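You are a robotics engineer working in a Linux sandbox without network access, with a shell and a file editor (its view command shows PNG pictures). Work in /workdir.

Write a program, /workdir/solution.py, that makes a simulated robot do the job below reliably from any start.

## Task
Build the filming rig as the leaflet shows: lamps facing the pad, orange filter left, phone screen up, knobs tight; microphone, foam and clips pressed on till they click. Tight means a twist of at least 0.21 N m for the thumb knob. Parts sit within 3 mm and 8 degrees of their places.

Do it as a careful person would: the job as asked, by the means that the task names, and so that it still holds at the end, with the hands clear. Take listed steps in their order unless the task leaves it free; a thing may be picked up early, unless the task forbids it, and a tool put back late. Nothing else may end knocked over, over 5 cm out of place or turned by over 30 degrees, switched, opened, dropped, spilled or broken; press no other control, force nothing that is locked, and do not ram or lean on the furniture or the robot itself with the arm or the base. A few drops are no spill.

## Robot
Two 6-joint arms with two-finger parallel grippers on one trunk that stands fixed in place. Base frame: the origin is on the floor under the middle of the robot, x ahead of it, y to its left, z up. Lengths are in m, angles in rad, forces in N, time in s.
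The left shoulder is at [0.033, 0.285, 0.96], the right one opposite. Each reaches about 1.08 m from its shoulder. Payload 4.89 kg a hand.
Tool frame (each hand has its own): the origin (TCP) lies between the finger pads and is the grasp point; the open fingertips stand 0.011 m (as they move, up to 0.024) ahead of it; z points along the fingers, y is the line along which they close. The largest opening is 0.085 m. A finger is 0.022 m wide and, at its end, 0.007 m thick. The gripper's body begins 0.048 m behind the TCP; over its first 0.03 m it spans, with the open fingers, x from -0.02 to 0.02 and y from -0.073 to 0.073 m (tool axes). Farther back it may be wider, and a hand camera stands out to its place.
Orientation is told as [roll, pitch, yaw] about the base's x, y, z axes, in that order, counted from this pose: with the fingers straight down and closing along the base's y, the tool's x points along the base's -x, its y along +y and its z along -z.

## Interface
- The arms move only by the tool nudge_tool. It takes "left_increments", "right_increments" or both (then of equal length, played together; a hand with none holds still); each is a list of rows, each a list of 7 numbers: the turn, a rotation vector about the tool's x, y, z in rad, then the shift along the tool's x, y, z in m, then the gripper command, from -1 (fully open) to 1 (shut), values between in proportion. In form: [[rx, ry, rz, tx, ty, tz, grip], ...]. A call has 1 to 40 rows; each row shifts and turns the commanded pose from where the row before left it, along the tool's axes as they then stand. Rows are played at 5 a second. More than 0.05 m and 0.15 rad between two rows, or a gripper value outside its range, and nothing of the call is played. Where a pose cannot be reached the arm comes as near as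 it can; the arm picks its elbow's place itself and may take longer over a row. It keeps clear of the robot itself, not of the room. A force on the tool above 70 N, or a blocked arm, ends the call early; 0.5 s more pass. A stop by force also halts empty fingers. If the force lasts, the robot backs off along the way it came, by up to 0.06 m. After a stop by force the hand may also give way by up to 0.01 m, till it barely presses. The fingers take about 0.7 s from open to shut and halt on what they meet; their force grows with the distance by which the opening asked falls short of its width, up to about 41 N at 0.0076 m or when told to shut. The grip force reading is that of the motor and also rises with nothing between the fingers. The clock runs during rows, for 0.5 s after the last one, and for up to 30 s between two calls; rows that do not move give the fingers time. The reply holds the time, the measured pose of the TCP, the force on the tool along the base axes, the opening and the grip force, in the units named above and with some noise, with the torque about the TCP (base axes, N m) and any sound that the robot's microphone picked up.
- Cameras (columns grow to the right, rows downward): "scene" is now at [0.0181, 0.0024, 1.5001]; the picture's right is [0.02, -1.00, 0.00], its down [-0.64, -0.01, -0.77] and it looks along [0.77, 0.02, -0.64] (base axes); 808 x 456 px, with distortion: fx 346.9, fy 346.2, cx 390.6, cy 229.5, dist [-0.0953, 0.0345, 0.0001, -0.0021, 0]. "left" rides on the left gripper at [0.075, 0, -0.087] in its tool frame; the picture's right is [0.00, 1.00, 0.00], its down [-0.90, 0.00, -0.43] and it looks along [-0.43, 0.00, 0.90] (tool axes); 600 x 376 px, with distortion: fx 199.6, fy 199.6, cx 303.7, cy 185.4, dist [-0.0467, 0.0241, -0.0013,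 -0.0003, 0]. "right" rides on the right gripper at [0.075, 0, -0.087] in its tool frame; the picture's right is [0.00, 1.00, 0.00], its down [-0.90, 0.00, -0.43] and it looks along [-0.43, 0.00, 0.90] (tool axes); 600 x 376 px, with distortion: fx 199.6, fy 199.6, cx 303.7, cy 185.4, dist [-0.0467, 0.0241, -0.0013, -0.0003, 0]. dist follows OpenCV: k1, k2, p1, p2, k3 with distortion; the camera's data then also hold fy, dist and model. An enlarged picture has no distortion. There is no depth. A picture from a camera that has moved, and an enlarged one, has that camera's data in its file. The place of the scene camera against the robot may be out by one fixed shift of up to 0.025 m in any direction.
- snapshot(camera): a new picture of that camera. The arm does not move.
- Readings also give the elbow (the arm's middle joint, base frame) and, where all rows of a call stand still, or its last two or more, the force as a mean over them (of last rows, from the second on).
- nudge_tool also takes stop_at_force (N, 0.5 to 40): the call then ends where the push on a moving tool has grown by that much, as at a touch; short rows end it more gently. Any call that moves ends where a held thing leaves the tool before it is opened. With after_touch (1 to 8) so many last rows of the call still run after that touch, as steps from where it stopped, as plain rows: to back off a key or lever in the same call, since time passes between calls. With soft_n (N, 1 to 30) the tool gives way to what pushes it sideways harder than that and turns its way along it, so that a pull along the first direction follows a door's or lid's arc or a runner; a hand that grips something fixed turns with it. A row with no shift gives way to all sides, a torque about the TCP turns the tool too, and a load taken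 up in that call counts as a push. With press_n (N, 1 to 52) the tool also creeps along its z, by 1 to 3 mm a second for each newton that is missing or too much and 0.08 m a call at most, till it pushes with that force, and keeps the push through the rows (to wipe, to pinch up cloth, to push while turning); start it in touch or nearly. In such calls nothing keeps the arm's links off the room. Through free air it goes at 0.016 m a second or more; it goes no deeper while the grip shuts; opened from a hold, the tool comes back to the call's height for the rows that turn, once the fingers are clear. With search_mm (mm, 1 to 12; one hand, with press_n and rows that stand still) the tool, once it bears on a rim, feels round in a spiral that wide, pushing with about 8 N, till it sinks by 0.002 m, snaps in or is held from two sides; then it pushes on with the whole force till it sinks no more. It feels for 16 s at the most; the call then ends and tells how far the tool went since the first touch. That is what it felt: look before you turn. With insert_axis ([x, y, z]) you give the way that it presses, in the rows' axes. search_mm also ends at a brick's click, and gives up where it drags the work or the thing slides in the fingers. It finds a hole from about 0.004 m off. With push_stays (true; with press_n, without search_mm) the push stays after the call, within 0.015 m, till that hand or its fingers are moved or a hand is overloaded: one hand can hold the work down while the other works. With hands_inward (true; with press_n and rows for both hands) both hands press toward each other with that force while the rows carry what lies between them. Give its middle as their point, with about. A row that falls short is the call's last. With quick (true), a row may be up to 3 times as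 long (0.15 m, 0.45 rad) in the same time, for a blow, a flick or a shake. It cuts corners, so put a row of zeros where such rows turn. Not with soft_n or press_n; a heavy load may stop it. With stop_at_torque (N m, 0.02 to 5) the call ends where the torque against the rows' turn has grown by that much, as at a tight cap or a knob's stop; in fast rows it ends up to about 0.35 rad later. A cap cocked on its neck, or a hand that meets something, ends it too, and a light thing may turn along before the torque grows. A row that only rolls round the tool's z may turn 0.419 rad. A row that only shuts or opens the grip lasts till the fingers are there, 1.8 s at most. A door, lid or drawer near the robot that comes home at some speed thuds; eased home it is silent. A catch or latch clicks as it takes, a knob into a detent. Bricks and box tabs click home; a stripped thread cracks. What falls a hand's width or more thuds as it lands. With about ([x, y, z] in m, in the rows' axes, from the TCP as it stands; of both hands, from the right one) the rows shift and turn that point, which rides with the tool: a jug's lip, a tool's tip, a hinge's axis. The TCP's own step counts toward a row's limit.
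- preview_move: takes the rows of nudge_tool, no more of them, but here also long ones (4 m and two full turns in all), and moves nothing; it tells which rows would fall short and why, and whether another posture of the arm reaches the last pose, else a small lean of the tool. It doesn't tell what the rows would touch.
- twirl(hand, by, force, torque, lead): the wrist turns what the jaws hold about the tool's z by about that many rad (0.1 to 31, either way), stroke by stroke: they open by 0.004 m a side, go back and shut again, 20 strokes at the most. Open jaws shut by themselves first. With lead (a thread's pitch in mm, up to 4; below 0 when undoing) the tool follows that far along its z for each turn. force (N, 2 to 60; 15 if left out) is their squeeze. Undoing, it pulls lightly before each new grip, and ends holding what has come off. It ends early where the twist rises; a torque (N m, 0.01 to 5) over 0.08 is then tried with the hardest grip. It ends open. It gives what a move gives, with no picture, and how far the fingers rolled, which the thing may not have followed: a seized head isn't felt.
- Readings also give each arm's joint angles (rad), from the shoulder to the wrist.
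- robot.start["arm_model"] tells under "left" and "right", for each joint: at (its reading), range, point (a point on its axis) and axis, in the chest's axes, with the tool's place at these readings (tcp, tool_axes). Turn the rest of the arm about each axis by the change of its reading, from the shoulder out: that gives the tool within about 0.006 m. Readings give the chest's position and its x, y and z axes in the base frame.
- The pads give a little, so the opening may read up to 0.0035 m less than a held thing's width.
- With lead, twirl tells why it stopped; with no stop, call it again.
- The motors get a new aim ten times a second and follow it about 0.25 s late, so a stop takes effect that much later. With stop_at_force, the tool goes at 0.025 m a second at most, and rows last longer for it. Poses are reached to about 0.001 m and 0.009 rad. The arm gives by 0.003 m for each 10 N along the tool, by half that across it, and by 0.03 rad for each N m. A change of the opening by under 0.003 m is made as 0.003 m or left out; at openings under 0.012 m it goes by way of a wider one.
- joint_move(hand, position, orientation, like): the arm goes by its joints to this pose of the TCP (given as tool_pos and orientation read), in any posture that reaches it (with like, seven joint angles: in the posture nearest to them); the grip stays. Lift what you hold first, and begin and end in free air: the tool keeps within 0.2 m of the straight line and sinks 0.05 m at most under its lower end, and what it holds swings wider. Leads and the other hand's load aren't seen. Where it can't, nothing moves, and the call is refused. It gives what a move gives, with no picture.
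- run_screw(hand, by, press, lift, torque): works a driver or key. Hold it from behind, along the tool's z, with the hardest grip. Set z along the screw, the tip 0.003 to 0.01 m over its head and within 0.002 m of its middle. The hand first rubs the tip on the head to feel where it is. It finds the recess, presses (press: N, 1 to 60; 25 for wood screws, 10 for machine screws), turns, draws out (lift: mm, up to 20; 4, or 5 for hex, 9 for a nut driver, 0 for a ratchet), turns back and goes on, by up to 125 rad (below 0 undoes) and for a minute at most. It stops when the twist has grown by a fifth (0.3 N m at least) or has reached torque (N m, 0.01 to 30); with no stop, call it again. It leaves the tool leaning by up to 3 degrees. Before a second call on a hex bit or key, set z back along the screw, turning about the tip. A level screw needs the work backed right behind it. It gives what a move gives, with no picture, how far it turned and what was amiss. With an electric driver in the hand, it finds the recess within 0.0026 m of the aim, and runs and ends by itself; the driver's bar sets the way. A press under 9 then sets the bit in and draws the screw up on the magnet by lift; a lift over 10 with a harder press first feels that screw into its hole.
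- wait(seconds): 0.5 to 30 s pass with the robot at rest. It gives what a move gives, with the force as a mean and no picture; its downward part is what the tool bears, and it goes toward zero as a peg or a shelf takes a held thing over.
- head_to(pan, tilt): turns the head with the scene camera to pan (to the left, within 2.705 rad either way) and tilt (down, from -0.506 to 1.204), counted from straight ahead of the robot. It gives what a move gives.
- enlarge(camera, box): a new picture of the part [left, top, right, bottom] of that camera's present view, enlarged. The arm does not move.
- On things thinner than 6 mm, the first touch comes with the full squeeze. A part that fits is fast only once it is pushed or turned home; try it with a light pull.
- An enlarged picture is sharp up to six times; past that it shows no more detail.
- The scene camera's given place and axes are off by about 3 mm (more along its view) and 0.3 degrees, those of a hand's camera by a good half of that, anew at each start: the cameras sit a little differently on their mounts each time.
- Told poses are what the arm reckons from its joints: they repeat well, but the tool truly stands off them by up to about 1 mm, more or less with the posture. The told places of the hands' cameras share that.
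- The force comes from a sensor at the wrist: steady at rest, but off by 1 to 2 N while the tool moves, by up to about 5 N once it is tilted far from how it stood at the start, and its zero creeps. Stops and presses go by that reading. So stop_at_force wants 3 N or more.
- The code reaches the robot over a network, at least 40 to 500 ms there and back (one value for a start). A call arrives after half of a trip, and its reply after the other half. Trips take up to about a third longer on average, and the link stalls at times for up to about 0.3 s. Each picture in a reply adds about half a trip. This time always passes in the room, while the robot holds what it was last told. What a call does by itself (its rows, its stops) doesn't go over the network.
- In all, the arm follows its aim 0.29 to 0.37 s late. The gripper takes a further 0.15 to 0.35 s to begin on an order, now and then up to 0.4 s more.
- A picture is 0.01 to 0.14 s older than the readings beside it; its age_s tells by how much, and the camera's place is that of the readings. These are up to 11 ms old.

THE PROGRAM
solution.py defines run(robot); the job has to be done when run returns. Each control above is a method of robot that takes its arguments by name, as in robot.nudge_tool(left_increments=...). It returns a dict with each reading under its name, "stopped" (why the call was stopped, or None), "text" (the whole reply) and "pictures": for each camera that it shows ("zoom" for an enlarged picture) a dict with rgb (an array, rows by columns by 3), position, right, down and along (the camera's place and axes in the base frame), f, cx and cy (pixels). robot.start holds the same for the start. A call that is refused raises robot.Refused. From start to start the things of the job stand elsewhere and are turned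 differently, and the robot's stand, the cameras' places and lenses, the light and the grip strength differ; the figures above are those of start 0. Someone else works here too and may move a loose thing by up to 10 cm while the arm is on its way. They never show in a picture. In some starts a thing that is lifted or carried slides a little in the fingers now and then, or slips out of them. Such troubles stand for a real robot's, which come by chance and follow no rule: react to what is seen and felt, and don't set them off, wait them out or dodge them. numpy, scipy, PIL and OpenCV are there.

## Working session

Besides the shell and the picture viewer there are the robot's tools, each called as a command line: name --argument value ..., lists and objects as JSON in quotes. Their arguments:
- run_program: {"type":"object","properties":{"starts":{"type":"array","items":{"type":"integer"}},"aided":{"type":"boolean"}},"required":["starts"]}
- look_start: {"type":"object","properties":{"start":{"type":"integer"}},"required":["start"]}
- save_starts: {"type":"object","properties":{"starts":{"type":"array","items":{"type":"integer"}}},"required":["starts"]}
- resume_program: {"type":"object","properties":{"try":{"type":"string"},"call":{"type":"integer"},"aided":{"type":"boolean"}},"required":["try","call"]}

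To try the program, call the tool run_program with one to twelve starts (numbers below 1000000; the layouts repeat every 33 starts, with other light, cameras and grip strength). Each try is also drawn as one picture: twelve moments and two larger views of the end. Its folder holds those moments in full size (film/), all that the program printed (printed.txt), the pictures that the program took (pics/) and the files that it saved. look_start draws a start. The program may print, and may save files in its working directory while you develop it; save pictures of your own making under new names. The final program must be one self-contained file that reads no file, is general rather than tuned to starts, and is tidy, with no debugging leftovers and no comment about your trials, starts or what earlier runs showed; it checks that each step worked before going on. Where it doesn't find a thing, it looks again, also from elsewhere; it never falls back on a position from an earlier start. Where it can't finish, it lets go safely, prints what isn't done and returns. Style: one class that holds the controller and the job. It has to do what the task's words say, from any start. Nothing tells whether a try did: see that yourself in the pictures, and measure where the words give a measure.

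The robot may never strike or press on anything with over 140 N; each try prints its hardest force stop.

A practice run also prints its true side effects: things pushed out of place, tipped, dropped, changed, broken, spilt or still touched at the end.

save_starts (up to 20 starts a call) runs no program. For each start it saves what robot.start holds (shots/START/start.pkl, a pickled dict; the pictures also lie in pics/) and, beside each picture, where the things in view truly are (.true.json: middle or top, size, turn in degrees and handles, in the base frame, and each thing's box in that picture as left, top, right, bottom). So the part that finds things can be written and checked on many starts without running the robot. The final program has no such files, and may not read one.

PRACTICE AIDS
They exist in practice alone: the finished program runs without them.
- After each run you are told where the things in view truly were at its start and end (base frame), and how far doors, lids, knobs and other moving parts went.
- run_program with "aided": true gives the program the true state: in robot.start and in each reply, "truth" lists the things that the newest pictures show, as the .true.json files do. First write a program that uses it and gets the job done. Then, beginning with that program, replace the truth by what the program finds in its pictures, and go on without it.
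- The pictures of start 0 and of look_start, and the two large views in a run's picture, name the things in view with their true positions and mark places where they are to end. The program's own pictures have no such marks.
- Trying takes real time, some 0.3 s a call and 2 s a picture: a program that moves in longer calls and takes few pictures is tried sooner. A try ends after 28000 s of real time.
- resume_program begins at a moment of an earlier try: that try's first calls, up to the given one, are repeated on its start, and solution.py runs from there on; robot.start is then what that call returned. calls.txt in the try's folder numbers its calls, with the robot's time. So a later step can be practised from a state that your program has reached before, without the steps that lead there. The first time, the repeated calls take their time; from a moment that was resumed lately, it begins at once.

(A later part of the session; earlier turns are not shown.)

```bash
cd /workdir && cat src/c_vision.py src/e_find.py
```

```text
# ---------------------------------------------------------------- pictures

def project(view, points):
    """Pixels and depths of points in an undistorted view."""
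    local = (points - view.pose[:3, 3]) @ view.pose[:3, :3]
    depth = np.maximum(local[..., 2], 1e-3)
    return local[..., :2] / depth[..., None] * view.f + view.centre, depth


def in_frame(view, pixels, border=2):
    height, width = view.rgb.shape[:2]
    inside = (pixels > border) & (pixels + border < np.array([width - 1, height - 1], np.float32))
    return inside[..., 0] & inside[..., 1]


def unblocked(view, points, others):
    """Which points none of the other things, given as (shape, pose), hide."""
    eye, free = view.pose[:3, 3], np.ones(len(points), bool)
    if not len(points):
        return free
    middle = points.mean(0)
    spread, sight = np.linalg.norm(points - middle, axis=1).max(), eye - middle
    for shape, T in list(others) + view.blockers:
        offset = place(T, shape.middle) - middle
        if np.linalg.norm(offset - sight * np.clip(offset @ sight / (sight @ sight), 0, 1)) < shape.radius + spread:
            back = inv(T)
            free &= ~hidden(shape, place(back, points), place(back, eye), -0.2 * MM)
    return free


def visible_edges(shape, T, view, others=(), most=None):
    """Indices of the edge samples that the view shows."""
    eye = place(inv(T), view.pose[:3, 3])
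    sight = unit(eye - shape.edge)
    front1, front2 = np.sum(sight * shape.face1, 1), np.sum(sight * shape.face2, 1)
    shown = np.where(shape.sharp, np.maximum(front1, front2) > 0.02, front1 * front2 < 0)
    index = np.flatnonzero(shown & (np.abs(np.sum(sight * shape.tangent, 1)) < 0.97))
    index = index[in_frame(view, project(view, place(T, shape.edge[index]))[0], 4)]
    if most and len(index) > most:
        index = index[np.linspace(0, len(index) - 1, most).astype(int)]
    index = index[~hidden(shape, shape.edge[index], eye)]
    return index[unblocked(view, place(T, shape.edge[index]), others)]


def find_edges(view, points, tangents, reach):
    """Looks across each model edge, that far, for the picture's edge.

    Gives the planes through the eye that hold the edges found (as normals) and their contrast.
    """
    pixels, depth = project(view, points)
    along = unit(project(view, points + 0.1 * MM * tangents)[0] - pixels)
    across = along[:, ::-1] * [-1, 1]
    limit = max(2.5, reach * view.f / np.median(depth))
    step = max(0.7, limit / 14)
    steps = np.arange(-int(limit / step) - 2, int(limit / step) + 3) * step
    image = view.sharp if step < 1.3 else view.soft
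    profile = 0
    for slide in np.linspace(-2, 2, 3 if step < 1.3 else 5) * max(1.0, 0.5 * MM * view.f / np.median(depth)):
        grid = ((pixels + slide * along)[:, None] + steps[:, None] * across[:, None]).astype(np.float32)
        profile = profile + cv2.remap(image, grid, None, cv2.INTER_LINEAR, borderMode=cv2.BORDER_REPLICATE)
    slope = np.linalg.norm(profile[:, 2:] - profile[:, :-2], axis=2)
    before, here, after = slope[:, :-2], slope[:, 1:-1], slope[:, 2:]
    contrast = here / profile[:, 2:-2].mean(2) * ((here >= before) & (here > after))
    rows, best = np.arange(len(points)), (np.sqrt(np.minimum(contrast, 0.6)) * np.exp(-0.7 * (steps[2:-2] / limit) ** 2)).argmax(1)
    before, here, after, contrast = before[rows, best], here[rows, best], after[rows, best], contrast[rows, best]
    offset = steps[2:-2][best] + step * 0.5 * (after - before) / np.maximum(2 * here - before - after, 1e-6) * (contrast > 0)
    found = pixels + offset[:, None] * across
    rays = np.c_[(found - view.centre) / view.f, np.ones(len(points))]
    normals = unit(np.cross(rays, np.c_[along, np.zeros(len(points))])) @ view.pose[:3, :3].T
    return normals, contrast


def match_edges(shape, T, view, reach, others=()):
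    index = visible_edges(shape, T, view, others, 500)
    if len(index) < 3:
        return index[:0], np.zeros((0, 3)), np.zeros(0)
    normals, contrast = find_edges(view, place(T, shape.edge[index]), shape.tangent[index] @ T[:3, :3].T, reach)
    return index, normals, np.clip((contrast - 0.03) / 0.12, 0, 1) * shape.weight[index]


def refine(shape, T, views, sigma, others=(), reaches=(3, 2, 1.2, 0.7), axes=np.eye(3), pivot=None):
    """Fits the pose to the edges in the views; sigma is its freedom (three shifts, three turns about the pivot, in axes).

    Gives the pose and the share of the model's edges that the pictures confirm.
    """
    prior, pivot = T, shape.middle if pivot is None else pivot
    stiffness = np.kron(np.eye(2), axes.T) / np.asarray(sigma, float)[:, None]
    support = 0.0
    for reach in np.array(reaches) * MM:
        matches = [match_edges(shape, T, view, reach, others) for view in views]
        index, normals, weights = (np.concatenate(m) for m in zip(*matches))
        if len(index) < 8:
            return T, 0.0
        eyes = np.concatenate([np.tile(v.pose[:3, 3], (len(m[0]), 1)) for v, m in zip(views, matches)])
        grain = np.linalg.norm(eyes - place(T, shape.edge[index]), axis=1) / np.concatenate(
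            [np.full(len(m[0]), v.f) for v, m in zip(views, matches)])
        noise = np.hypot(0.15 * MM, 0.5 * grain)
        for _ in range(4):
            points, middle = place(T, shape.edge[index]), place(T, pivot)
            miss = np.sum((points - eyes) * normals, 1)
            trust = weights / (1 + (miss / np.maximum(0.3 * reach, noise)) ** 2) ** 2 / (4 * noise) ** 2
            J = np.c_[normals, np.cross(points - middle, normals)]
            drift = np.r_[middle - place(prior, pivot), rotvec(T[:3, :3] @ prior[:3, :3].T)]
            move = -np.linalg.solve(J.T @ (J * trust[:, None]) + stiffness.T @ stiffness,
                                    J.T @ (trust * miss) + stiffness.T @ stiffness @ drift)
            T = pose(middle + move[:3], rot(move[3:])) @ shifted(T, -middle)
        support = np.sum(weights * (np.abs(miss) < 3 * noise)) / shape.weight[index].sum()
    return T, support


def insight(shape, T, view, others, pivot):
    """How firmly the edges near the pivot that a view would show pin the pose down (shifts, then turns about the pivot)."""
    index = visible_edges(shape, T, view, others)
    points = place(T, shape.edge[index])
    rays = points - view.pose[:3, 3]
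    normals = unit(np.cross(rays, shape.tangent[index] @ T[:3, :3].T))
    noise = np.linalg.norm(rays, axis=1) / 80 * np.hypot(1, np.linalg.norm(points - pivot, axis=1) / 0.04)
    J = np.c_[normals, np.cross(points - pivot, normals)] * (shape.weight[index] / noise)[:, None]
    return J.T @ J


def tone_maps(level):
    """How well each pixel fits each of the TONES: 50 for a good fit, -50 for none."""
    def within(value, low, high, blur):
        return np.clip(np.minimum(value - low, high - value) / blur, -1, 1)

    red, blue = (np.log((level[..., k] - 10) / (level[..., 1] - 10)) for k in (0, 2))
    light = level.max(2) - 20
    light /= max(np.percentile(light, 80), 120)
    grey = np.minimum(within(red, -0.3, 0.16, 0.06), within(blue, -0.1, 0.4, 0.06))
    cool = np.minimum(within(blue - red, 0.02, 0.7, 0.1), within(light, 0.25, 9, 0.15))
    ripple = cv2.blur(np.abs(level[..., 1] / cv2.GaussianBlur(level[..., 1], (0, 0), 2) - 1), (5, 5))
    smooth = np.maximum(within(cv2.erode(ripple, np.ones((7, 7))), -9, 0.012, 0.005), -0.5)
    fits = {
        "red": (within(red, 0.36, 9, 0.12), within(blue, -0.35, 9, 0.1)),
        "orange": (within(red, 0.33, 1.1, 0.1), within(blue, -9, -0.55, 0.15)),
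        "yellow": (within(red + blue, -9, -0.22, 0.15), within(red, -0.12, 0.33, 0.06)),
        "green": (within(red, -9, -0.22, 0.12), within(blue, -9, 0.0, 0.06)),
        "blue": (within(red, -9, -0.36, 0.12), within(blue, 0.05, 9, 0.06)),
        "white": (within(red - blue, -0.15, 0.14, 0.08), within(red, -0.1, 0.1, 0.06), 0.6 * within(light, 0.4, 9, 0.4)),
        "dark": (grey, np.maximum(within(light, -9, 0.7, 0.3), -0.3), smooth),
        "black": (grey, within(light, -9, 0.42, 0.25)),
        "hole": (2 * within(light, -9, 0.2, 0.12),),
        "slate": (cool,),
        "felt": (cool,),
        "brass": (within(red - blue, 0.15, 9, 0.15),),
        "steel": (0.3 * within(red - blue, -0.3, 0.35, 0.1),),
    }
    return (50 * np.stack([np.min(fits[tone], 0) for tone in TONES], -1)).astype(np.int8)


def grain_map(level):
    """The direction of clear edges at each pixel, as cosine and sine of twice its angle, weighted from 0 to 1."""
    dx, dy = (cv2.Sobel(level, -1, k, 1 - k) / level.mean(2, keepdims=True) / 8 for k in (1, 0))
    xx, yy, xy = (dx * dx).sum(2), (dy * dy).sum(2), (dx * dy).sum(2)
    grain = cv2.GaussianBlur(np.dstack([yy - xx, -2 * xy]), (0, 0), 1.2)
    grain /= np.maximum(np.linalg.norm(grain, axis=2), cv2.GaussianBlur(xx + yy, (0, 0), 4) + 0.002)[..., None]
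    return grain


def make_view(picture, camera, blockers=()):
    """An undistorted picture with its camera's pose, prepared for matching."""
    level = picture["rgb"].astype(np.float32) + 20
    view = Record(rgb=picture["rgb"], pose=camera, f=float(picture["f"]), centre=np.array([picture["cx"], picture["cy"]]) - 0.5,
                  sharp=cv2.GaussianBlur(level, (0, 0), 0.7), soft=cv2.GaussianBlur(level, (0, 0), 1.5),
                  blockers=list(blockers), free=np.ones(level.shape[:2], np.uint8))
    view.tones, view.grain = tone_maps(view.sharp), grain_map(view.sharp)
    for shape, T in blockers:
        cover(view, shape.solids, T)
    return view


def cover(view, solids, T):
    """Marks the pixels that these solids account for."""
    for points in solids:
        pixels, depth = project(view, place(T, points))
        if np.sum(depth > 0.02) > 2:
            cv2.fillConvexPoly(view.free, cv2.convexHull(pixels[depth > 0.02].round().astype(np.int32)), 0)


def told_pose(picture):
    axes = np.array([picture["right"], picture["down"], picture["along"]], float).T
    return pose(picture["position"], Rotation.from_matrix(axes).as_matrix())


# ---------------------------------------------------------------- finding things

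EDGE_WORTH = 10 * MM


def aspect(shape, sight):
    """Evenly drawn samples of the skin and the edges that show from that side, and what each kind adds up to."""
    if sight not in shape.aspects:
        toward = unit(np.array(sight, float))
        front1, front2 = shape.face1 @ toward, shape.face2 @ toward
        outline = (front1 * front2 < 0) | shape.sharp & (np.maximum(front1, front2) > 0.02)
        lengths = shape.pitch * shape.weight * outline * np.linalg.norm(np.cross(shape.tangent, toward), axis=1)
        areas = (1.5 * shape.pitch) ** 2 * np.maximum(shape.skin_normal @ toward, 0)
        drawn = []
        for points, weights in ((shape.skin, areas), (shape.edge, EDGE_WORTH * lengths)):
            front = np.flatnonzero(weights)
            weights[front[hidden(shape, points[front], shape.middle + toward)]] = 0
            drawn += [np.searchsorted(np.cumsum(weights), (0.3 + 0.618034 * np.arange(250)) % 1 * weights.sum()), weights.sum()]
        shape.aspects[sight] = drawn
    return shape.aspects[sight]


def evidence(shape, poses, views, samples=250):
    """How much of the pictures each pose of the shape accounts for, and the most that it could.

    Matching tones count by their area and matching edges by their length.
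    """
    gained, possible, seen = np.zeros((3, len(poses)))
    middles = place(poses, shape.middle)
    for view in views:
        pixels, depth = project(view, middles)
        near = np.flatnonzero(in_frame(view, pixels, -0.6 * view.f * shape.radius / depth[:, None]))
        local = (inv(view.pose) @ poses[near]).astype(np.float32)
        sights = (6 * unit(inv(local)[:, :3, 3] - shape.middle)).round().astype(int)
        _, first, groups = np.unique(sights @ [1, 16, 256], return_index=True, return_inverse=True)
        for group, sight in enumerate(sights[first]):
            members = groups == group
            skin, area, edge, length = aspect(shape, tuple(sight))
            skin, edge = skin[:samples // 2], edge[:samples]
            turn, count = local[members, :3, :3].transpose(1, 0, 2), len(skin)
            x, y, z = turn @ np.vstack([shape.skin[skin], shape.edge[edge]]).T.astype(np.float32) + local[members, :3, 3].T[..., None]
            x, y = x / np.maximum(z, 0.01), y / np.maximum(z, 0.01)
            column, row = ((view.f * u + (float(middle) + 0.5)).astype(np.int32) for u, middle in zip((x, y), view.centre))
            height, width = view.free.shape
            shown = (column > 0) & (column < width) & (row > 0) & (row < height)
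            cells = (row * width + column) * shown
            free = view.free.take(cells) & shown
            dx, dy, dz = turn @ shape.tangent[edge].T.astype(np.float32)
            dx, dy = dx - x[:, count:] * dz, dy - y[:, count:] * dz
            grain = view.grain.reshape(-1, 2).take(cells[:, count:], 0)
            aligned = (grain[..., 0] * (dx * dx - dy * dy) + grain[..., 1] * 2 * dx * dy) / (dx * dx + dy * dy + 1e-6)
            tones = view.tones.take(cells[:, :count] * len(TONES) + shape.skin_tone[skin])
            gained[near[members]] += (area / 50 * np.mean(tones * free[:, :count], 1)
                                      + length * np.mean((aligned - 0.2) * free[:, count:], 1))
            possible[near[members]] += area * free[:, :count].mean(1) + 0.8 * length * free[:, count:].mean(1)
            seen[near[members]] += shown.mean(1)
    return gained / (seen + 0.3), possible / (seen + 0.3)


def sampled(views, maps, points):
    """The mean of the views' maps at the points; zero where no view shows them."""
    total, seen = np.zeros((2,) + points.shape[:-1], np.float32)
    for view, values in zip(views, maps):
        pixels = project(view, points)[0]
        shown = in_frame(view, pixels)
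        column, row = pixels[shown].round().astype(int).T
        total[shown] += values[row, column]
        seen += shown
    return total / np.maximum(seen, 1)


def likely_spots(views, tone, size, area, count):
    """Places within the area (lowest and highest x, y) where the views show a patch of that tone and size."""
    cell = 2.5 * MM
    grid = np.stack(np.meshgrid(np.arange(area[0][0], area[1][0], cell), np.arange(area[0][1], area[1][1], cell),
                                [MAT + 0.015], indexing="ij"), -1)[:, :, 0]
    total = sampled(views, [np.maximum(view.tones[..., TONES.index(tone)], 0) / 50 * view.free for view in views], grid)
    total = cv2.GaussianBlur(total, (0, 0), 0.4 * size / cell)
    spots, least = [], max(0.15 * total.max(), 0.002)
    while len(spots) < count and total.max() > least:
        spots.append(grid[np.unravel_index(total.argmax(), total.shape)])
        total[np.linalg.norm(grid - spots[-1], axis=-1) < size] = 0
    return spots


def wood_border(views, poses, wood, other):
    """How well each pose puts the one row of points on bare wood and their partners on something cooler."""
    warmth = sampled(views, [np.log(view.soft[..., 0] / view.soft[..., 2]) for view in views], place(poses, np.vstack([wood, other])))
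    return np.clip(warmth[..., :len(wood)] - warmth[..., len(wood):], -0.05, 0.2).mean(-1)


def tray_pose(views, middle):
    """The pose of the tray of felt that lies somewhere around that middle."""
    border = np.array([p for a in np.linspace(-0.9, 0.9, 6) for s in (-1, 1) for p in ((a, s, 1), (s, a, 1))])
    felt = np.array([0.15, 0.135, 0.008])
    for step, (rows, columns), turn in ((0.008, (15, 21), 0.04), (0.003, (5, 5), 0.015)):
        offsets = step * np.array(list(product(range(-rows, rows + 1), range(-columns, columns + 1), [0])))
        poses = np.concatenate([shifted(np.tile(pose(middle, rot(yaw * Z)), (len(offsets), 1, 1)), offsets)
                                for yaw in np.arange(-0.16, 0.17, turn)])
        best = poses[wood_border(views, poses, border * (felt + [step, step, 0]), border * (felt - [step, step, 0])).argmax()]
        middle = best[:3, 3]
    return best


def leaflet_pose(views, middle):
    """Where the wood behind the trays gives way to the white foot of the leaflet, or else to what was not seen."""
    poses = np.array([pose(middle + x * X, rot(yaw * Z)) for x in np.arange(0.19, 0.36, 0.004) for yaw in np.arange(-0.26, 0.27, 0.02)])
    foot = np.arange(-0.13, 0.13, 0.004)[:, None] * Y
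    return poses[wood_border(views, poses, foot - 0.005 * X, foot + 0.003 * X).argmax()]


def resting(shape, turns, spots, ground):
    """Poses with these rotations that have their middles over the spots and rest at that height."""
    poses = np.tile(np.eye(4), (len(turns), 1, 1))
    poses[:, :3, :3] = turns
    poses[:, :2, 3] = (np.asarray(spots)[..., :3] - turns @ shape.middle)[:, :2]
    poses[:, 2, 3] = ground - (turns[:, 2] @ shape.corners.T).min(1)
    return poses


def ways_to_lie(ups, turns, step):
    """Rotations that bring one of these directions of a shape upward, at every step of the compass that looks different."""
    return np.array([rot(Z * np.radians(yaw)) @ turn_onto(up, Z)
                     for up in ups for yaw in range(0, 360 // turns if up[2] else 360, step)])


def scatter(shape, poses, steps):
    """The poses, each shifted to every point of a level grid."""
    offsets = max(3 * MM, shape.radius / 15) * np.array([(x, y, 0) for x, y in product(range(-steps, steps + 1), repeat=2)
                                                         if x * x + y * y <= steps * (steps + 1)])
    return shifted(np.repeat(poses[:, None], len(offsets), 1), offsets).reshape(-1, 4, 4)


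def distinct(shape, poses, scores, count, apart=None):
    """The best poses, of which no two are alike."""
    marks = place(poses, shape.middle + shape.radius * np.eye(3))
    scores, chosen = scores.copy(), []
    while len(chosen) < count and scores.max() > -np.inf:
        chosen.append(scores.argmax())
        scores[np.abs(marks - marks[chosen[-1]]).max((1, 2)) < (apart or 0.3 * shape.radius)] = -np.inf
    return poses[chosen]


def climb(shape, poses, views, lean, grounds):
    """Picks the best of many guesses and improves them by random trial, resting at one of these heights; gives the best few."""
    random = np.random.default_rng(1)
    scores = np.concatenate([worth(shape, part, views, 40) for part in np.array_split(poses, len(poses) // 20000 + 1)])
    best = np.argsort(-scores)[:3000]
    poses = distinct(shape, poses[best], scores[best], 80)
    stride = max(2.5 * MM, shape.radius / 20)
    for scale, count in ((1, 50), (1, 30), (0.7, 20), (0.5, 15), (0.35, 6), (0.2, 6)):
        tries = 2400 // max(len(poses), 20)
        trial = np.repeat(poses, tries, 0)
        moves = random.normal(size=(len(trial), 6)) * scale * [stride, stride, 0, lean, lean, stride / shape.radius]
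        trial = resting(shape, rot(moves[:, 3:]) @ trial[:, :3, :3], place(trial, shape.middle) + moves[:, :3],
                        random.choice(grounds, len(trial))).reshape(-1, tries, 4, 4)
        trial[:, 0] = poses
        scores = worth(shape, trial.reshape(-1, 4, 4), views, 90).reshape(-1, tries)
        poses = distinct(shape, trial[np.arange(len(poses)), scores.argmax(1)], scores.max(1), count)
    return poses


def worth(shape, poses, views, samples=250):
    """The evidence for each pose beyond what any background gives."""
    gained, possible = evidence(shape, poses, views, samples)
    return gained - 0.15 * possible


def showing(views, shape, T):
    """The views that show most of the shape at that pose."""
    shares = [in_frame(view, project(view, place(T, shape.edge[::5]))[0]).mean() for view in views]
    return [views[k] for k in np.argsort(shares)[::-1][:4] if shares[k] > 0.3 * max(shares)]


def laid_flat(shape, T, ups):
    """The nearest pose with one of these sides straight up, set on the table or a tray if it is that near."""
    up = max((T[:3, :3] @ way for way in ups), key=lambda way: way[2])
    turn = turn_onto(up, Z) @ T[:3, :3]
    T = pose(place(T, shape.middle) - turn @ shape.middle, turn)
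    lifts = np.array([TABLE, MAT]) - place(T, shape.corners)[:, 2].min()
    lift = lifts[np.abs(lifts).argmin()]
    return shifted(T, lift * Z * (abs(lift) < 4 * MM))


def best_fit(shape, guesses, views, ups, lean, grounds):
    """The pose that the views bear out best, starting from the guesses; with the share of it that they show."""
    fits = [(-np.inf, guesses[0], 0.0)]
    for T in climb(shape, guesses, views, lean, grounds):
        near = showing(views, shape, T)
        if near:
            leaning = refine(shape, T, near, [0.004, 0.004, 0.001] + [0.5 * lean + 0.003] * 2 + [0.1])[0]
            flat = refine(shape, laid_flat(shape, leaning, ups), near, [0.004, 0.004, 0.0005, 1e-4, 1e-4, 0.1])[0]
            gained, possible = evidence(shape, np.array([leaning, flat]), near)
            fits += zip((gained - 0.2 * possible) * [1, 1.08], (leaning, flat), gained / np.maximum(possible, 1e-9))
    return max(fits, key=lambda fit: fit[0])[1:]


def search(kind, views, spots, steps=5):
    """The best pose of a part of that kind near the spots, and the share of it that the views show."""
    turns = ways_to_lie(kind.ups, kind.turns, 10 if kind.shape.radius > 0.05 else 15)
    guesses = np.concatenate([resting(kind.shape, turns, spot, np.mean(kind.grounds)) for spot in spots])
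    guesses = scatter(kind.shape, guesses, steps * (1 + (len(kind.ups) == 1)))
    return best_fit(kind.shape, guesses, views, all_ups(kind), 0.1 * (kind.name != "base"), kind.grounds)


def wander(shape, T, views, frame, spread):
    """The likeliest poses of a part that may have shifted and turned from that pose, by about that spread in the frame's axes."""
    random, best = np.random.default_rng(2), T[None]
    for scales, tries, count in (([0.25, 1], 400 * np.count_nonzero(spread), 12), ([0.25], 120, 6), ([0.08], 120, 3)):
        moves = random.normal(size=(tries * len(best), 6)) * spread * random.choice(scales, (tries * len(best), 6))
        motions = np.tile(np.eye(4), (len(moves), 1, 1))
        motions[:, :3, :3], motions[:, :3, 3] = rot(moves[:, 3:]), moves[:, :3]
        trial = np.concatenate([best, frame @ motions @ inv(frame) @ np.repeat(best, tries, 0)])
        best = distinct(shape, trial, worth(shape, trial, views, 120), count, 3 * MM)
    return best


def all_ups(kind):
    return [rot(Z * 2 * np.pi * k / kind.turns) @ up for up in kind.ups for k in range(kind.turns)]
```

```bash
cd /workdir && cat src/d_arm.py src/f_kinds.py
```

```text
# ---------------------------------------------------------------- arms and hands

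SIDE = {"left": -1.0, "right": 1.0}
SHOULDER = np.array([0.06, -0.42, 0.96])
UPPER_ARM, FOREARM, OFFSET, WRIST, HAND = 0.425, 0.392, 0.134, 0.1, 0.242
FULL_OPEN = 0.085


def joints_of(hand, T):
    """Elbow-up joint angles for tool poses, and the wrist's distance from the shoulder."""
    mirror = np.array([1, SIDE[hand], 1])
    x, z = T[..., :3, 0] * mirror, T[..., :3, 2] * mirror
    wrist = T[..., :3, 3] * mirror - SHOULDER - HAND * z
    q1 = np.arctan2(wrist[..., 1], wrist[..., 0]) - np.arcsin(np.minimum(OFFSET / np.hypot(wrist[..., 0], wrist[..., 1]), 1))
    out = np.stack([np.cos(q1), np.sin(q1), 0 * q1], -1)
    inward = np.cross(Z, out)
    link = unit(np.cross(z, inward))
    end = wrist - WRIST * link
    ahead, up = np.sum(end * out, -1), end[..., 2]
    stretch = np.hypot(ahead, up)
    q3 = np.arccos(np.clip((stretch ** 2 - UPPER_ARM ** 2 - FOREARM ** 2) / (2 * UPPER_ARM * FOREARM), -1, 1))
    q2 = np.arctan2(ahead, up) - np.arctan2(FOREARM * np.sin(q3), UPPER_ARM + FOREARM * np.cos(q3))
    q4 = q2 + q3 + np.pi / 2 - np.arctan2(np.sum(link * out, -1), link[..., 2])
    q6 = np.arctan2(np.sum(np.cross(x, link) * z, -1), -np.sum(link * x, -1))
    return np.stack([q1, q2, q3, q4, angle(z, -inward), q6], -1), stretch


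def arm_at(hand, q):
    """Tool poses for joint angles, and the centres of balls that cover the arm's links."""
    q1, q2, q3, q4, q5, q6 = (q[..., k, None] for k in range(6))
    out = np.concatenate([np.cos(q1), np.sin(q1), 0 * q1], -1)
    inward = np.cross(Z, out)

    def slope(a):
        return np.sin(a) * out + np.cos(a) * Z

    elbow = SHOULDER + UPPER_ARM * slope(q2)
    end = elbow + FOREARM * slope(q2 + q3)
    link = slope(q2 + q3 - q4 + np.pi / 2)
    knuckle = end + OFFSET * inward
    wrist = knuckle + WRIST * link
    z = np.sin(q5) * slope(q2 + q3 - q4 + np.pi) - np.cos(q5) * inward
    x = -np.cos(q6) * link - np.sin(q6) * np.cross(z, link)
    mirror = np.array([1, SIDE[hand], 1])
    T = np.zeros(q.shape[:-1] + (4, 4))
    T[..., :3, :] = np.stack([x * mirror, np.cross(z * mirror, x * mirror), z * mirror, (wrist + HAND * z) * mirror], -1)
    T[..., 3, 3] = 1
    balls = [end + (elbow - end) * k for k in (0, 0.15, 0.3, 0.5)] + [end - 0.02 * inward, end + 0.065 * inward]
    balls += [knuckle - 0.02 * link, knuckle + 0.04 * link, wrist - 0.02 * z, wrist + 0.04 * z]
    return T, np.stack(balls, -2) * mirror


LINK_RADIUS = 0.056


def reach_room(hand, T):
    """How far tool poses are from the limits of the arm, in m or its like (below zero: beyond)."""
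    q, stretch = joints_of(hand, T)
    return np.min([0.812 - stretch, stretch - 0.3, 0.15 * (3.0 - np.abs(q[..., 5])),
                   0.15 * (1.2 - np.abs(q[..., 4] - np.pi / 2))], 0)


def tip_reach(opening):
    """How far the fingertips stand ahead of the tool's origin."""
    return np.sqrt(0.0575 ** 2 - (opening / 2 - 0.0055) ** 2) - 0.033


def hand_balls(opening):
    """Balls (x, y, z, radius) that cover the hand; the first FINGER_BALLS are its fingertips."""
    half, tip = opening / 2 / MM, tip_reach(opening) / MM
    finger = [(x, half + y, tip - z, 0) for x, z in ((-10, 0), (0, 0), (10, 0), (-11, 2), (11, 2)) for y in (0, 7.3)]
    finger += [(x, half + 3.7, tip - z, 3.7) for x in (-7.3, 0, 7.3) for z in (4, 11, 18, 26, 33)]
    finger += [(x, half + 9.5, tip - z, 4) for x in (-3.5, 3.5) for z in (12, 21, 30)]
    inner, outer = np.array([half + 7.5, tip - 45]), np.array([half + 24, tip - 51])
    links = [(x, *(inner + k * ([13, -89] - inner)), 8) for x in (-11, 0, 11) for k in (0, 0.3, 0.6)]
    links += [(x, *(outer + k * ([64, -70 - 0.26 * opening / MM] - outer)), 9)
              for x in (-6, 6) for k in (0, 0.25, 0.5, 0.75, 1)]
    links += [(0, half + 14, tip - 42, 9), (0, 45, -92, 14)]
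    fingers = [(x, s * y, z, r) for group in (finger, links) for s in (-1, 1) for x, y, z, r in group]
    body = [(0, y, z, r) for y, z, r in ((-10, -70, 21), (10, -70, 21), (-18, -92, 28), (18, -92, 28))]
    body += [(0, 0, z, 42) for z in (-125, -150, -175)] + [(-38, y, z, 19) for y in (-8, 8) for z in (-98, -116)]
    body += [(84, 0, -106, 25), (60, 0, -118, 12)]
    return np.array(fingers + body) * MM


FINGER_BALLS = 62
HAND_MIDDLE, HAND_RADIUS = np.array([0, 0, -0.09]), 0.135


def line(A, B, step=0.02):
    """Poses on the straight way from A to B, without A."""
    shift, turn = B[:3, 3] - A[:3, 3], rotvec(B[:3, :3] @ A[:3, :3].T)
    count = int(max(np.linalg.norm(shift) / step, np.linalg.norm(turn) / (5 * step))) + 1
    return np.array([pose(A[:3, 3] + k * shift, rot(k * turn) @ A[:3, :3]) for k in np.arange(1, count + 1) / count])


def swing(hand, A, B):
    """Poses on the way from A to B by the joints, without A; it starts and ends gently."""
    qa, qb = joints_of(hand, A)[0], joints_of(hand, B)[0]
    probe = arm_at(hand, np.linspace(qa, qb, 21))[0]
    steps = inv(probe[:-1]) @ probe[1:]
    count = int(26 * max(np.linalg.norm(steps[:, :3, 3], axis=1).max() / 0.045,
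                         np.linalg.norm(rotvec(steps[:, :3, :3]), axis=1).max() / 0.14)) + 1
    share = np.arange(1, count + 1) / count
    share -= 0.045 * np.sin(2 * np.pi * share)
    return np.concatenate([arm_at(hand, qa + share[:-1, None] * (qb - qa))[0], B[None]])


def raised(hand, T, height):
    """The pose that much higher, drawn in toward the shoulder as far as reach demands."""
    inward = unit((SHOULDER * [1, SIDE[hand], 1] - T[:3, 3]) * [1, 1, 0])
    options = np.array([shifted(T, height * Z + back * inward) for back in np.arange(0, 0.3, 0.01)])
    return options[np.argmax(reach_room(hand, options) >= min(0.004, reach_room(hand, T)))]


def gap_to(shape, T, points, radii, far=0.05):
    """The distance of each ball from a thing, counted up to far."""
    local = place(inv(T), points)
    gaps = np.linalg.norm(np.maximum(np.maximum(shape.low - local, local - shape.high), 0), axis=-1) - radii
    near = gaps < far
    exact = depths(shape, local[near]).min(-1) - np.broadcast_to(radii, gaps.shape)[near]
    gaps[near] = np.where(exact + np.broadcast_to(radii, gaps.shape)[near] > 0, np.maximum(exact, gaps[near]), exact)
    return np.minimum(gaps, far)


# ---------------------------------------------------------------- kinds of parts and ways to hold them

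ROUND = 18
APPROACH, LIFT, HOVER = 0.045, 0.03, 0.006
REGRIP = 1.0
CLICKING = ("microphone", "foam", "clip")
KNOB_RIM, KNOB_GAP, STROKE_STEP = 12.5 * MM * Z, 0.044, np.radians(7.5)
THREAD, LEAD, TIGHT = 39.0, 0.19 * MM, 0.31


def like_turns(turns):
    return np.array([pose(turn=rot(Z * 2 * np.pi * k / turns)) for k in range(turns)])


def make_grips(shape, axis, width, centres, turns):
    """Tool poses on a part for jaws that close along that axis, for each of its like turns; with what each costs.

    A grip is the better the more of the pads it uses and the nearer they are to the part's middle.
    """
    width *= MM
    tip = tip_reach(width)
    ahead = -Z if axis is not Z else -X
    signs = (1, -1) if turns % 2 or axis is Z else (1,)
    poses = np.array([pose(np.array(centre) * MM + turn @ [aside * MM, 0, overlap * MM - tip], turn)
                      for sign in signs for tilt in np.radians(np.arange(0, 360, 15))
                      for turn in [rot(axis * tilt) @ np.c_[np.cross(sign * axis, ahead), sign * axis, ahead]]
                      for centre in centres for aside in (-6, 0, 6) for overlap in (-1, 0.5, 2, 3.5, 5, 7, 10, 14)])
    pad = np.array([(x * MM, 0, tip - back * MM) for x in range(-9, 10, 3) for back in range(1, 32, 3)])
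    touching = np.all([gap_to(shape, np.eye(4), place(poses, pad + side * (width / 2 - 0.7 * MM) * Y), 0.0, MM) < 0
                       for side in (-1, 1)], 0)
    count = np.maximum(touching.sum(1), 1)
    lever = np.sum(place(poses, pad) * touching[..., None], 1) / count[:, None] - shape.middle
    cost = 2 / np.sqrt(count) + np.linalg.norm(lever * [30, 30, 2], axis=1)
    poses, cost = poses[count > 3], cost[count > 3]
    balls = hand_balls(min(width + 4 * MM, FULL_OPEN))
    gaps = gap_to(shape, np.eye(4), place(poses, balls[:, :3]), balls[:, 3], 6 * MM)
    free = (gaps[:, :FINGER_BALLS].min(1) > MM) & (gaps[:, FINGER_BALLS:].min(1) > 2 * MM)
    return like_turns(turns)[:, None] @ poses[free], np.full(free.sum(), width), cost[free]


def part_kinds():
    """What there is to know of each kind of part.

    count: how many there are; turns: how many turns about z look alike; tones: what gives it away;
    ups: which sides may lie upward; stands: which of them it can be put down with;
    jaws: the axes, widths and points by which it can be held.
    """
    def column(*heights):
        return [(0, 0, z) for z in heights]

    sockets = [(s * SOCKET_AT[0], SOCKET_AT[1], 28) for s in (-1, 1)]
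    gel = [(X, 3.1, column(46)), (Y, 34.9, column(46))]
    table = {
        "base": (1, 1, ["slate"], [Z], [], [(X, 31.7, sockets), (Y, 31.7, sockets)]),
        "bridge": (1, 2, ["red"], [Z, -Z], [Z], [(Y, 62.8, column(4)), (Y, 10.4, [(0, -26.2, 4), (0, 26.2, 4)])]),
        "phone": (1, 2, ["black"], [Z], [Z], [(Y, 56, [(x, 0, 4.5) for x in (-28, 0, 28)])]),
        "pad": (1, 2, ["red"], [Z], [Z], [(X, 58.2, [(0, y, 8) for y in (-28, 0, 28)])]),
        "orange filter": (1, 2, ["orange"], [Z, X], [], gel),
        "blue filter": (1, 2, ["blue"], [Z, X], [], gel),
        "upright": (2, 4, [], [Z, X], [X], [(X, 19.7, column(80, 135))]),
        "microphone": (1, ROUND, ["black"], [Z, X], [], [(X, 17.8, column(55))]),
        "clip": (2, 2, ["yellow"], [Z, -Z, X], [Z, X], [(Y, 71, column(10)), (X, 16, column(16)), (Z, 3.8, column(16.1))]),
        "foam": (1, ROUND, ["red"], [Z, -Z, X], [Z, X], [(X, 30, column(15))]),
        "battery": (2, 2, ["green"], [Z, -Z, X, Y], [Z, X, Y],
                    [(X, 10.8, column(19, 32)), (Y, 26.7, column(19, 32)), (Z, 37.8, column(18.9))]),
        "lamp": (2, 1, ["hole", "dark", "yellow"], [Z, -Z, X, -X, Y, -Y], [Z, X],
                 [(Y, 39.7, [(-3, 0, 25), (-3, 0, 38)]), (X, 32.3, [(0.15, -14, 36), (0.15, 14, 36)])]),
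        "knob": (2, ROUND, ["hole", "dark"], [Z, -Z, X], [Z, X], [(X, 31.8, column(12.5))]),
    }
    grounds = {"base": [TABLE], "bridge": [TABLE, MAT, MAT + 0.01], "phone": [TABLE, MAT, MAT + 0.008]}
    shapes, kinds = part_shapes(), {}
    for name, (count, turns, tones, ups, stands, jaws) in table.items():
        grips, widths, costs = zip(*[make_grips(shapes[name], *jaw, turns) for jaw in jaws])
        kinds[name] = Record(name=name, shape=shapes[name], count=count, turns=turns, tones=tones, ups=ups, stands=stands,
                             grounds=grounds.get(name, [TABLE, MAT]), grips=np.concatenate(grips, 1),
                             widths=np.concatenate(widths), costs=np.concatenate(costs))
    return kinds


def leaflet_steps():
    """The leaflet's steps; each is a list of places that may be filled in any order.

    A place has the kind of its part, the place that it is built on, its pose there,
    and the way from that pose to where the part is free.
    """
    def spot(name, kind, host, at, way, yaw=0):
        return Record(name=name, kind=kind, host=host, at=pose(np.array(at) * MM, rot(Z * yaw)), way=np.array(way) * MM,
                      slack=4 * MM if kind in CLICKING else 2 * MM, posts=[], part=None, fast=False)

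    sides = SIDE.items()
    base = spot("base", "base", None, (0, 0, 0), (0, 0, 0))
    microphone = spot("microphone", "microphone", base, (*RING_AT, 10), (0, 0, 15))
    lamps = [spot(f"{side} lamp", "lamp", base, (s * SHOE_AT[0], SHOE_AT[1], 8.4), (0, -24, 0), np.pi * (s > 0)) for side, s in sides]
    uprights = [spot(f"{side} upright", "upright", base, (s * SOCKET_AT[0], SOCKET_AT[1], 9.8), (0, 0, 29.7)) for side, s in sides]
    bridge = spot("bridge", "bridge", base, (0, SOCKET_AT[1], 160), (0, 0, 21.5))
    bridge.posts = uprights
    return [[base], [spot("pad", "pad", base, (*PAD_AT, 9), (0, 0, 3))], [microphone],
            [spot("foam", "foam", microphone, (0, 0, 70), (0, 0, 18))], lamps,
            [spot(f"{side} battery", "battery", lamp, (-6, 0, 26), (0, 0, 23)) for side, lamp in zip(SIDE, lamps)],
            [spot(kind, kind, lamp, (12.15, 0, 12), (0, 0, 37)) for kind, lamp in zip(("orange filter", "blue filter"), lamps)],
            uprights, [bridge],
            [spot(f"{side} knob", "knob", upright, (0, 0, 165.2), (0, 0, 7)) for side, upright in zip(SIDE, uprights)],
            [spot("phone", "phone", bridge, (0, 0, 6), (0, 0, 6.3))],
            [spot(f"{side} clip", "clip", bridge, (40 * s, 0, 3), (0, 0, 12.5)) for side, s in sides]]


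def part_balls(shape, hold):
    """Small balls on a part's edges and skin, in the frame that the part has this pose in."""
    points = np.vstack([shape.edge[::len(shape.edge) // 70 + 1], shape.skin[::len(shape.skin) // 50 + 1]])
    return np.c_[place(hold, points), np.zeros(len(points))]


def ease(hand, kind, T, ways):
    """What each grip on a part at that pose costs that hand, as far as reach and tilt tell; the hand must also go these ways."""
    tools = T @ kind.grips
    costs = np.full(tools.shape[:2], np.inf)
    upper = tools[..., 2, 2] < -0.3
    room = np.min([reach_room(hand, shifted(tools[upper], way)) for way in ways], 0)
    tilt = np.arccos(np.clip(-tools[upper][:, 2, 2], -1, 1))
    costs[upper] = np.where(room > 0.002, 0.7 * tilt ** 2 + 0.3 * np.clip(1 - room / 0.025, 0, 1), np.inf)
    return costs + kind.costs / 2


def headroom(kind, T):
    """No cost for the grips that keep the hand above the ground that a part at that pose lies on; else no end of it."""
    tools, ground = T @ kind.grips, place(T, kind.shape.corners)[:, 2].min()
    costs = np.zeros(tools.shape[:2])
    for width in np.unique(kind.widths):
        balls, rows = hand_balls(width), tools[:, kind.widths == width, 2]
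        lowest = (rows[..., :3] @ balls[:, :3].T - balls[:, 3]).min(-1) + rows[..., 3]
        costs[:, kind.widths == width] = np.where(lowest > ground + 0.9 * MM, 0, np.inf)
    return costs


def cheapest(costs, extra, goal):
    """The cheapest chain of moves from state 0 to the goal state, given the costs by hand, state and grip.

    Gives its cost and its moves as (hand, grip, from, to).
    """
    left = np.where(np.arange(costs.shape[1]) == goal, 0, np.inf)
    for _ in range(3):
        held = (costs + left[:, None]).min(1)
        left = np.minimum(left, (costs + held[:, None]).min((0, 2)) + extra)
    moves, state = [], 0
    while state != goal and left[0] < np.inf:
        hand, grip = np.unravel_index((costs[:, state] + (costs + left[:, None]).min(1)).argmin(), costs[:, 0].shape)
        moves.append((hand, grip, state, (costs[hand, :, grip] + left).argmin()))
        state = moves[-1][3]
    return left[0], moves
```

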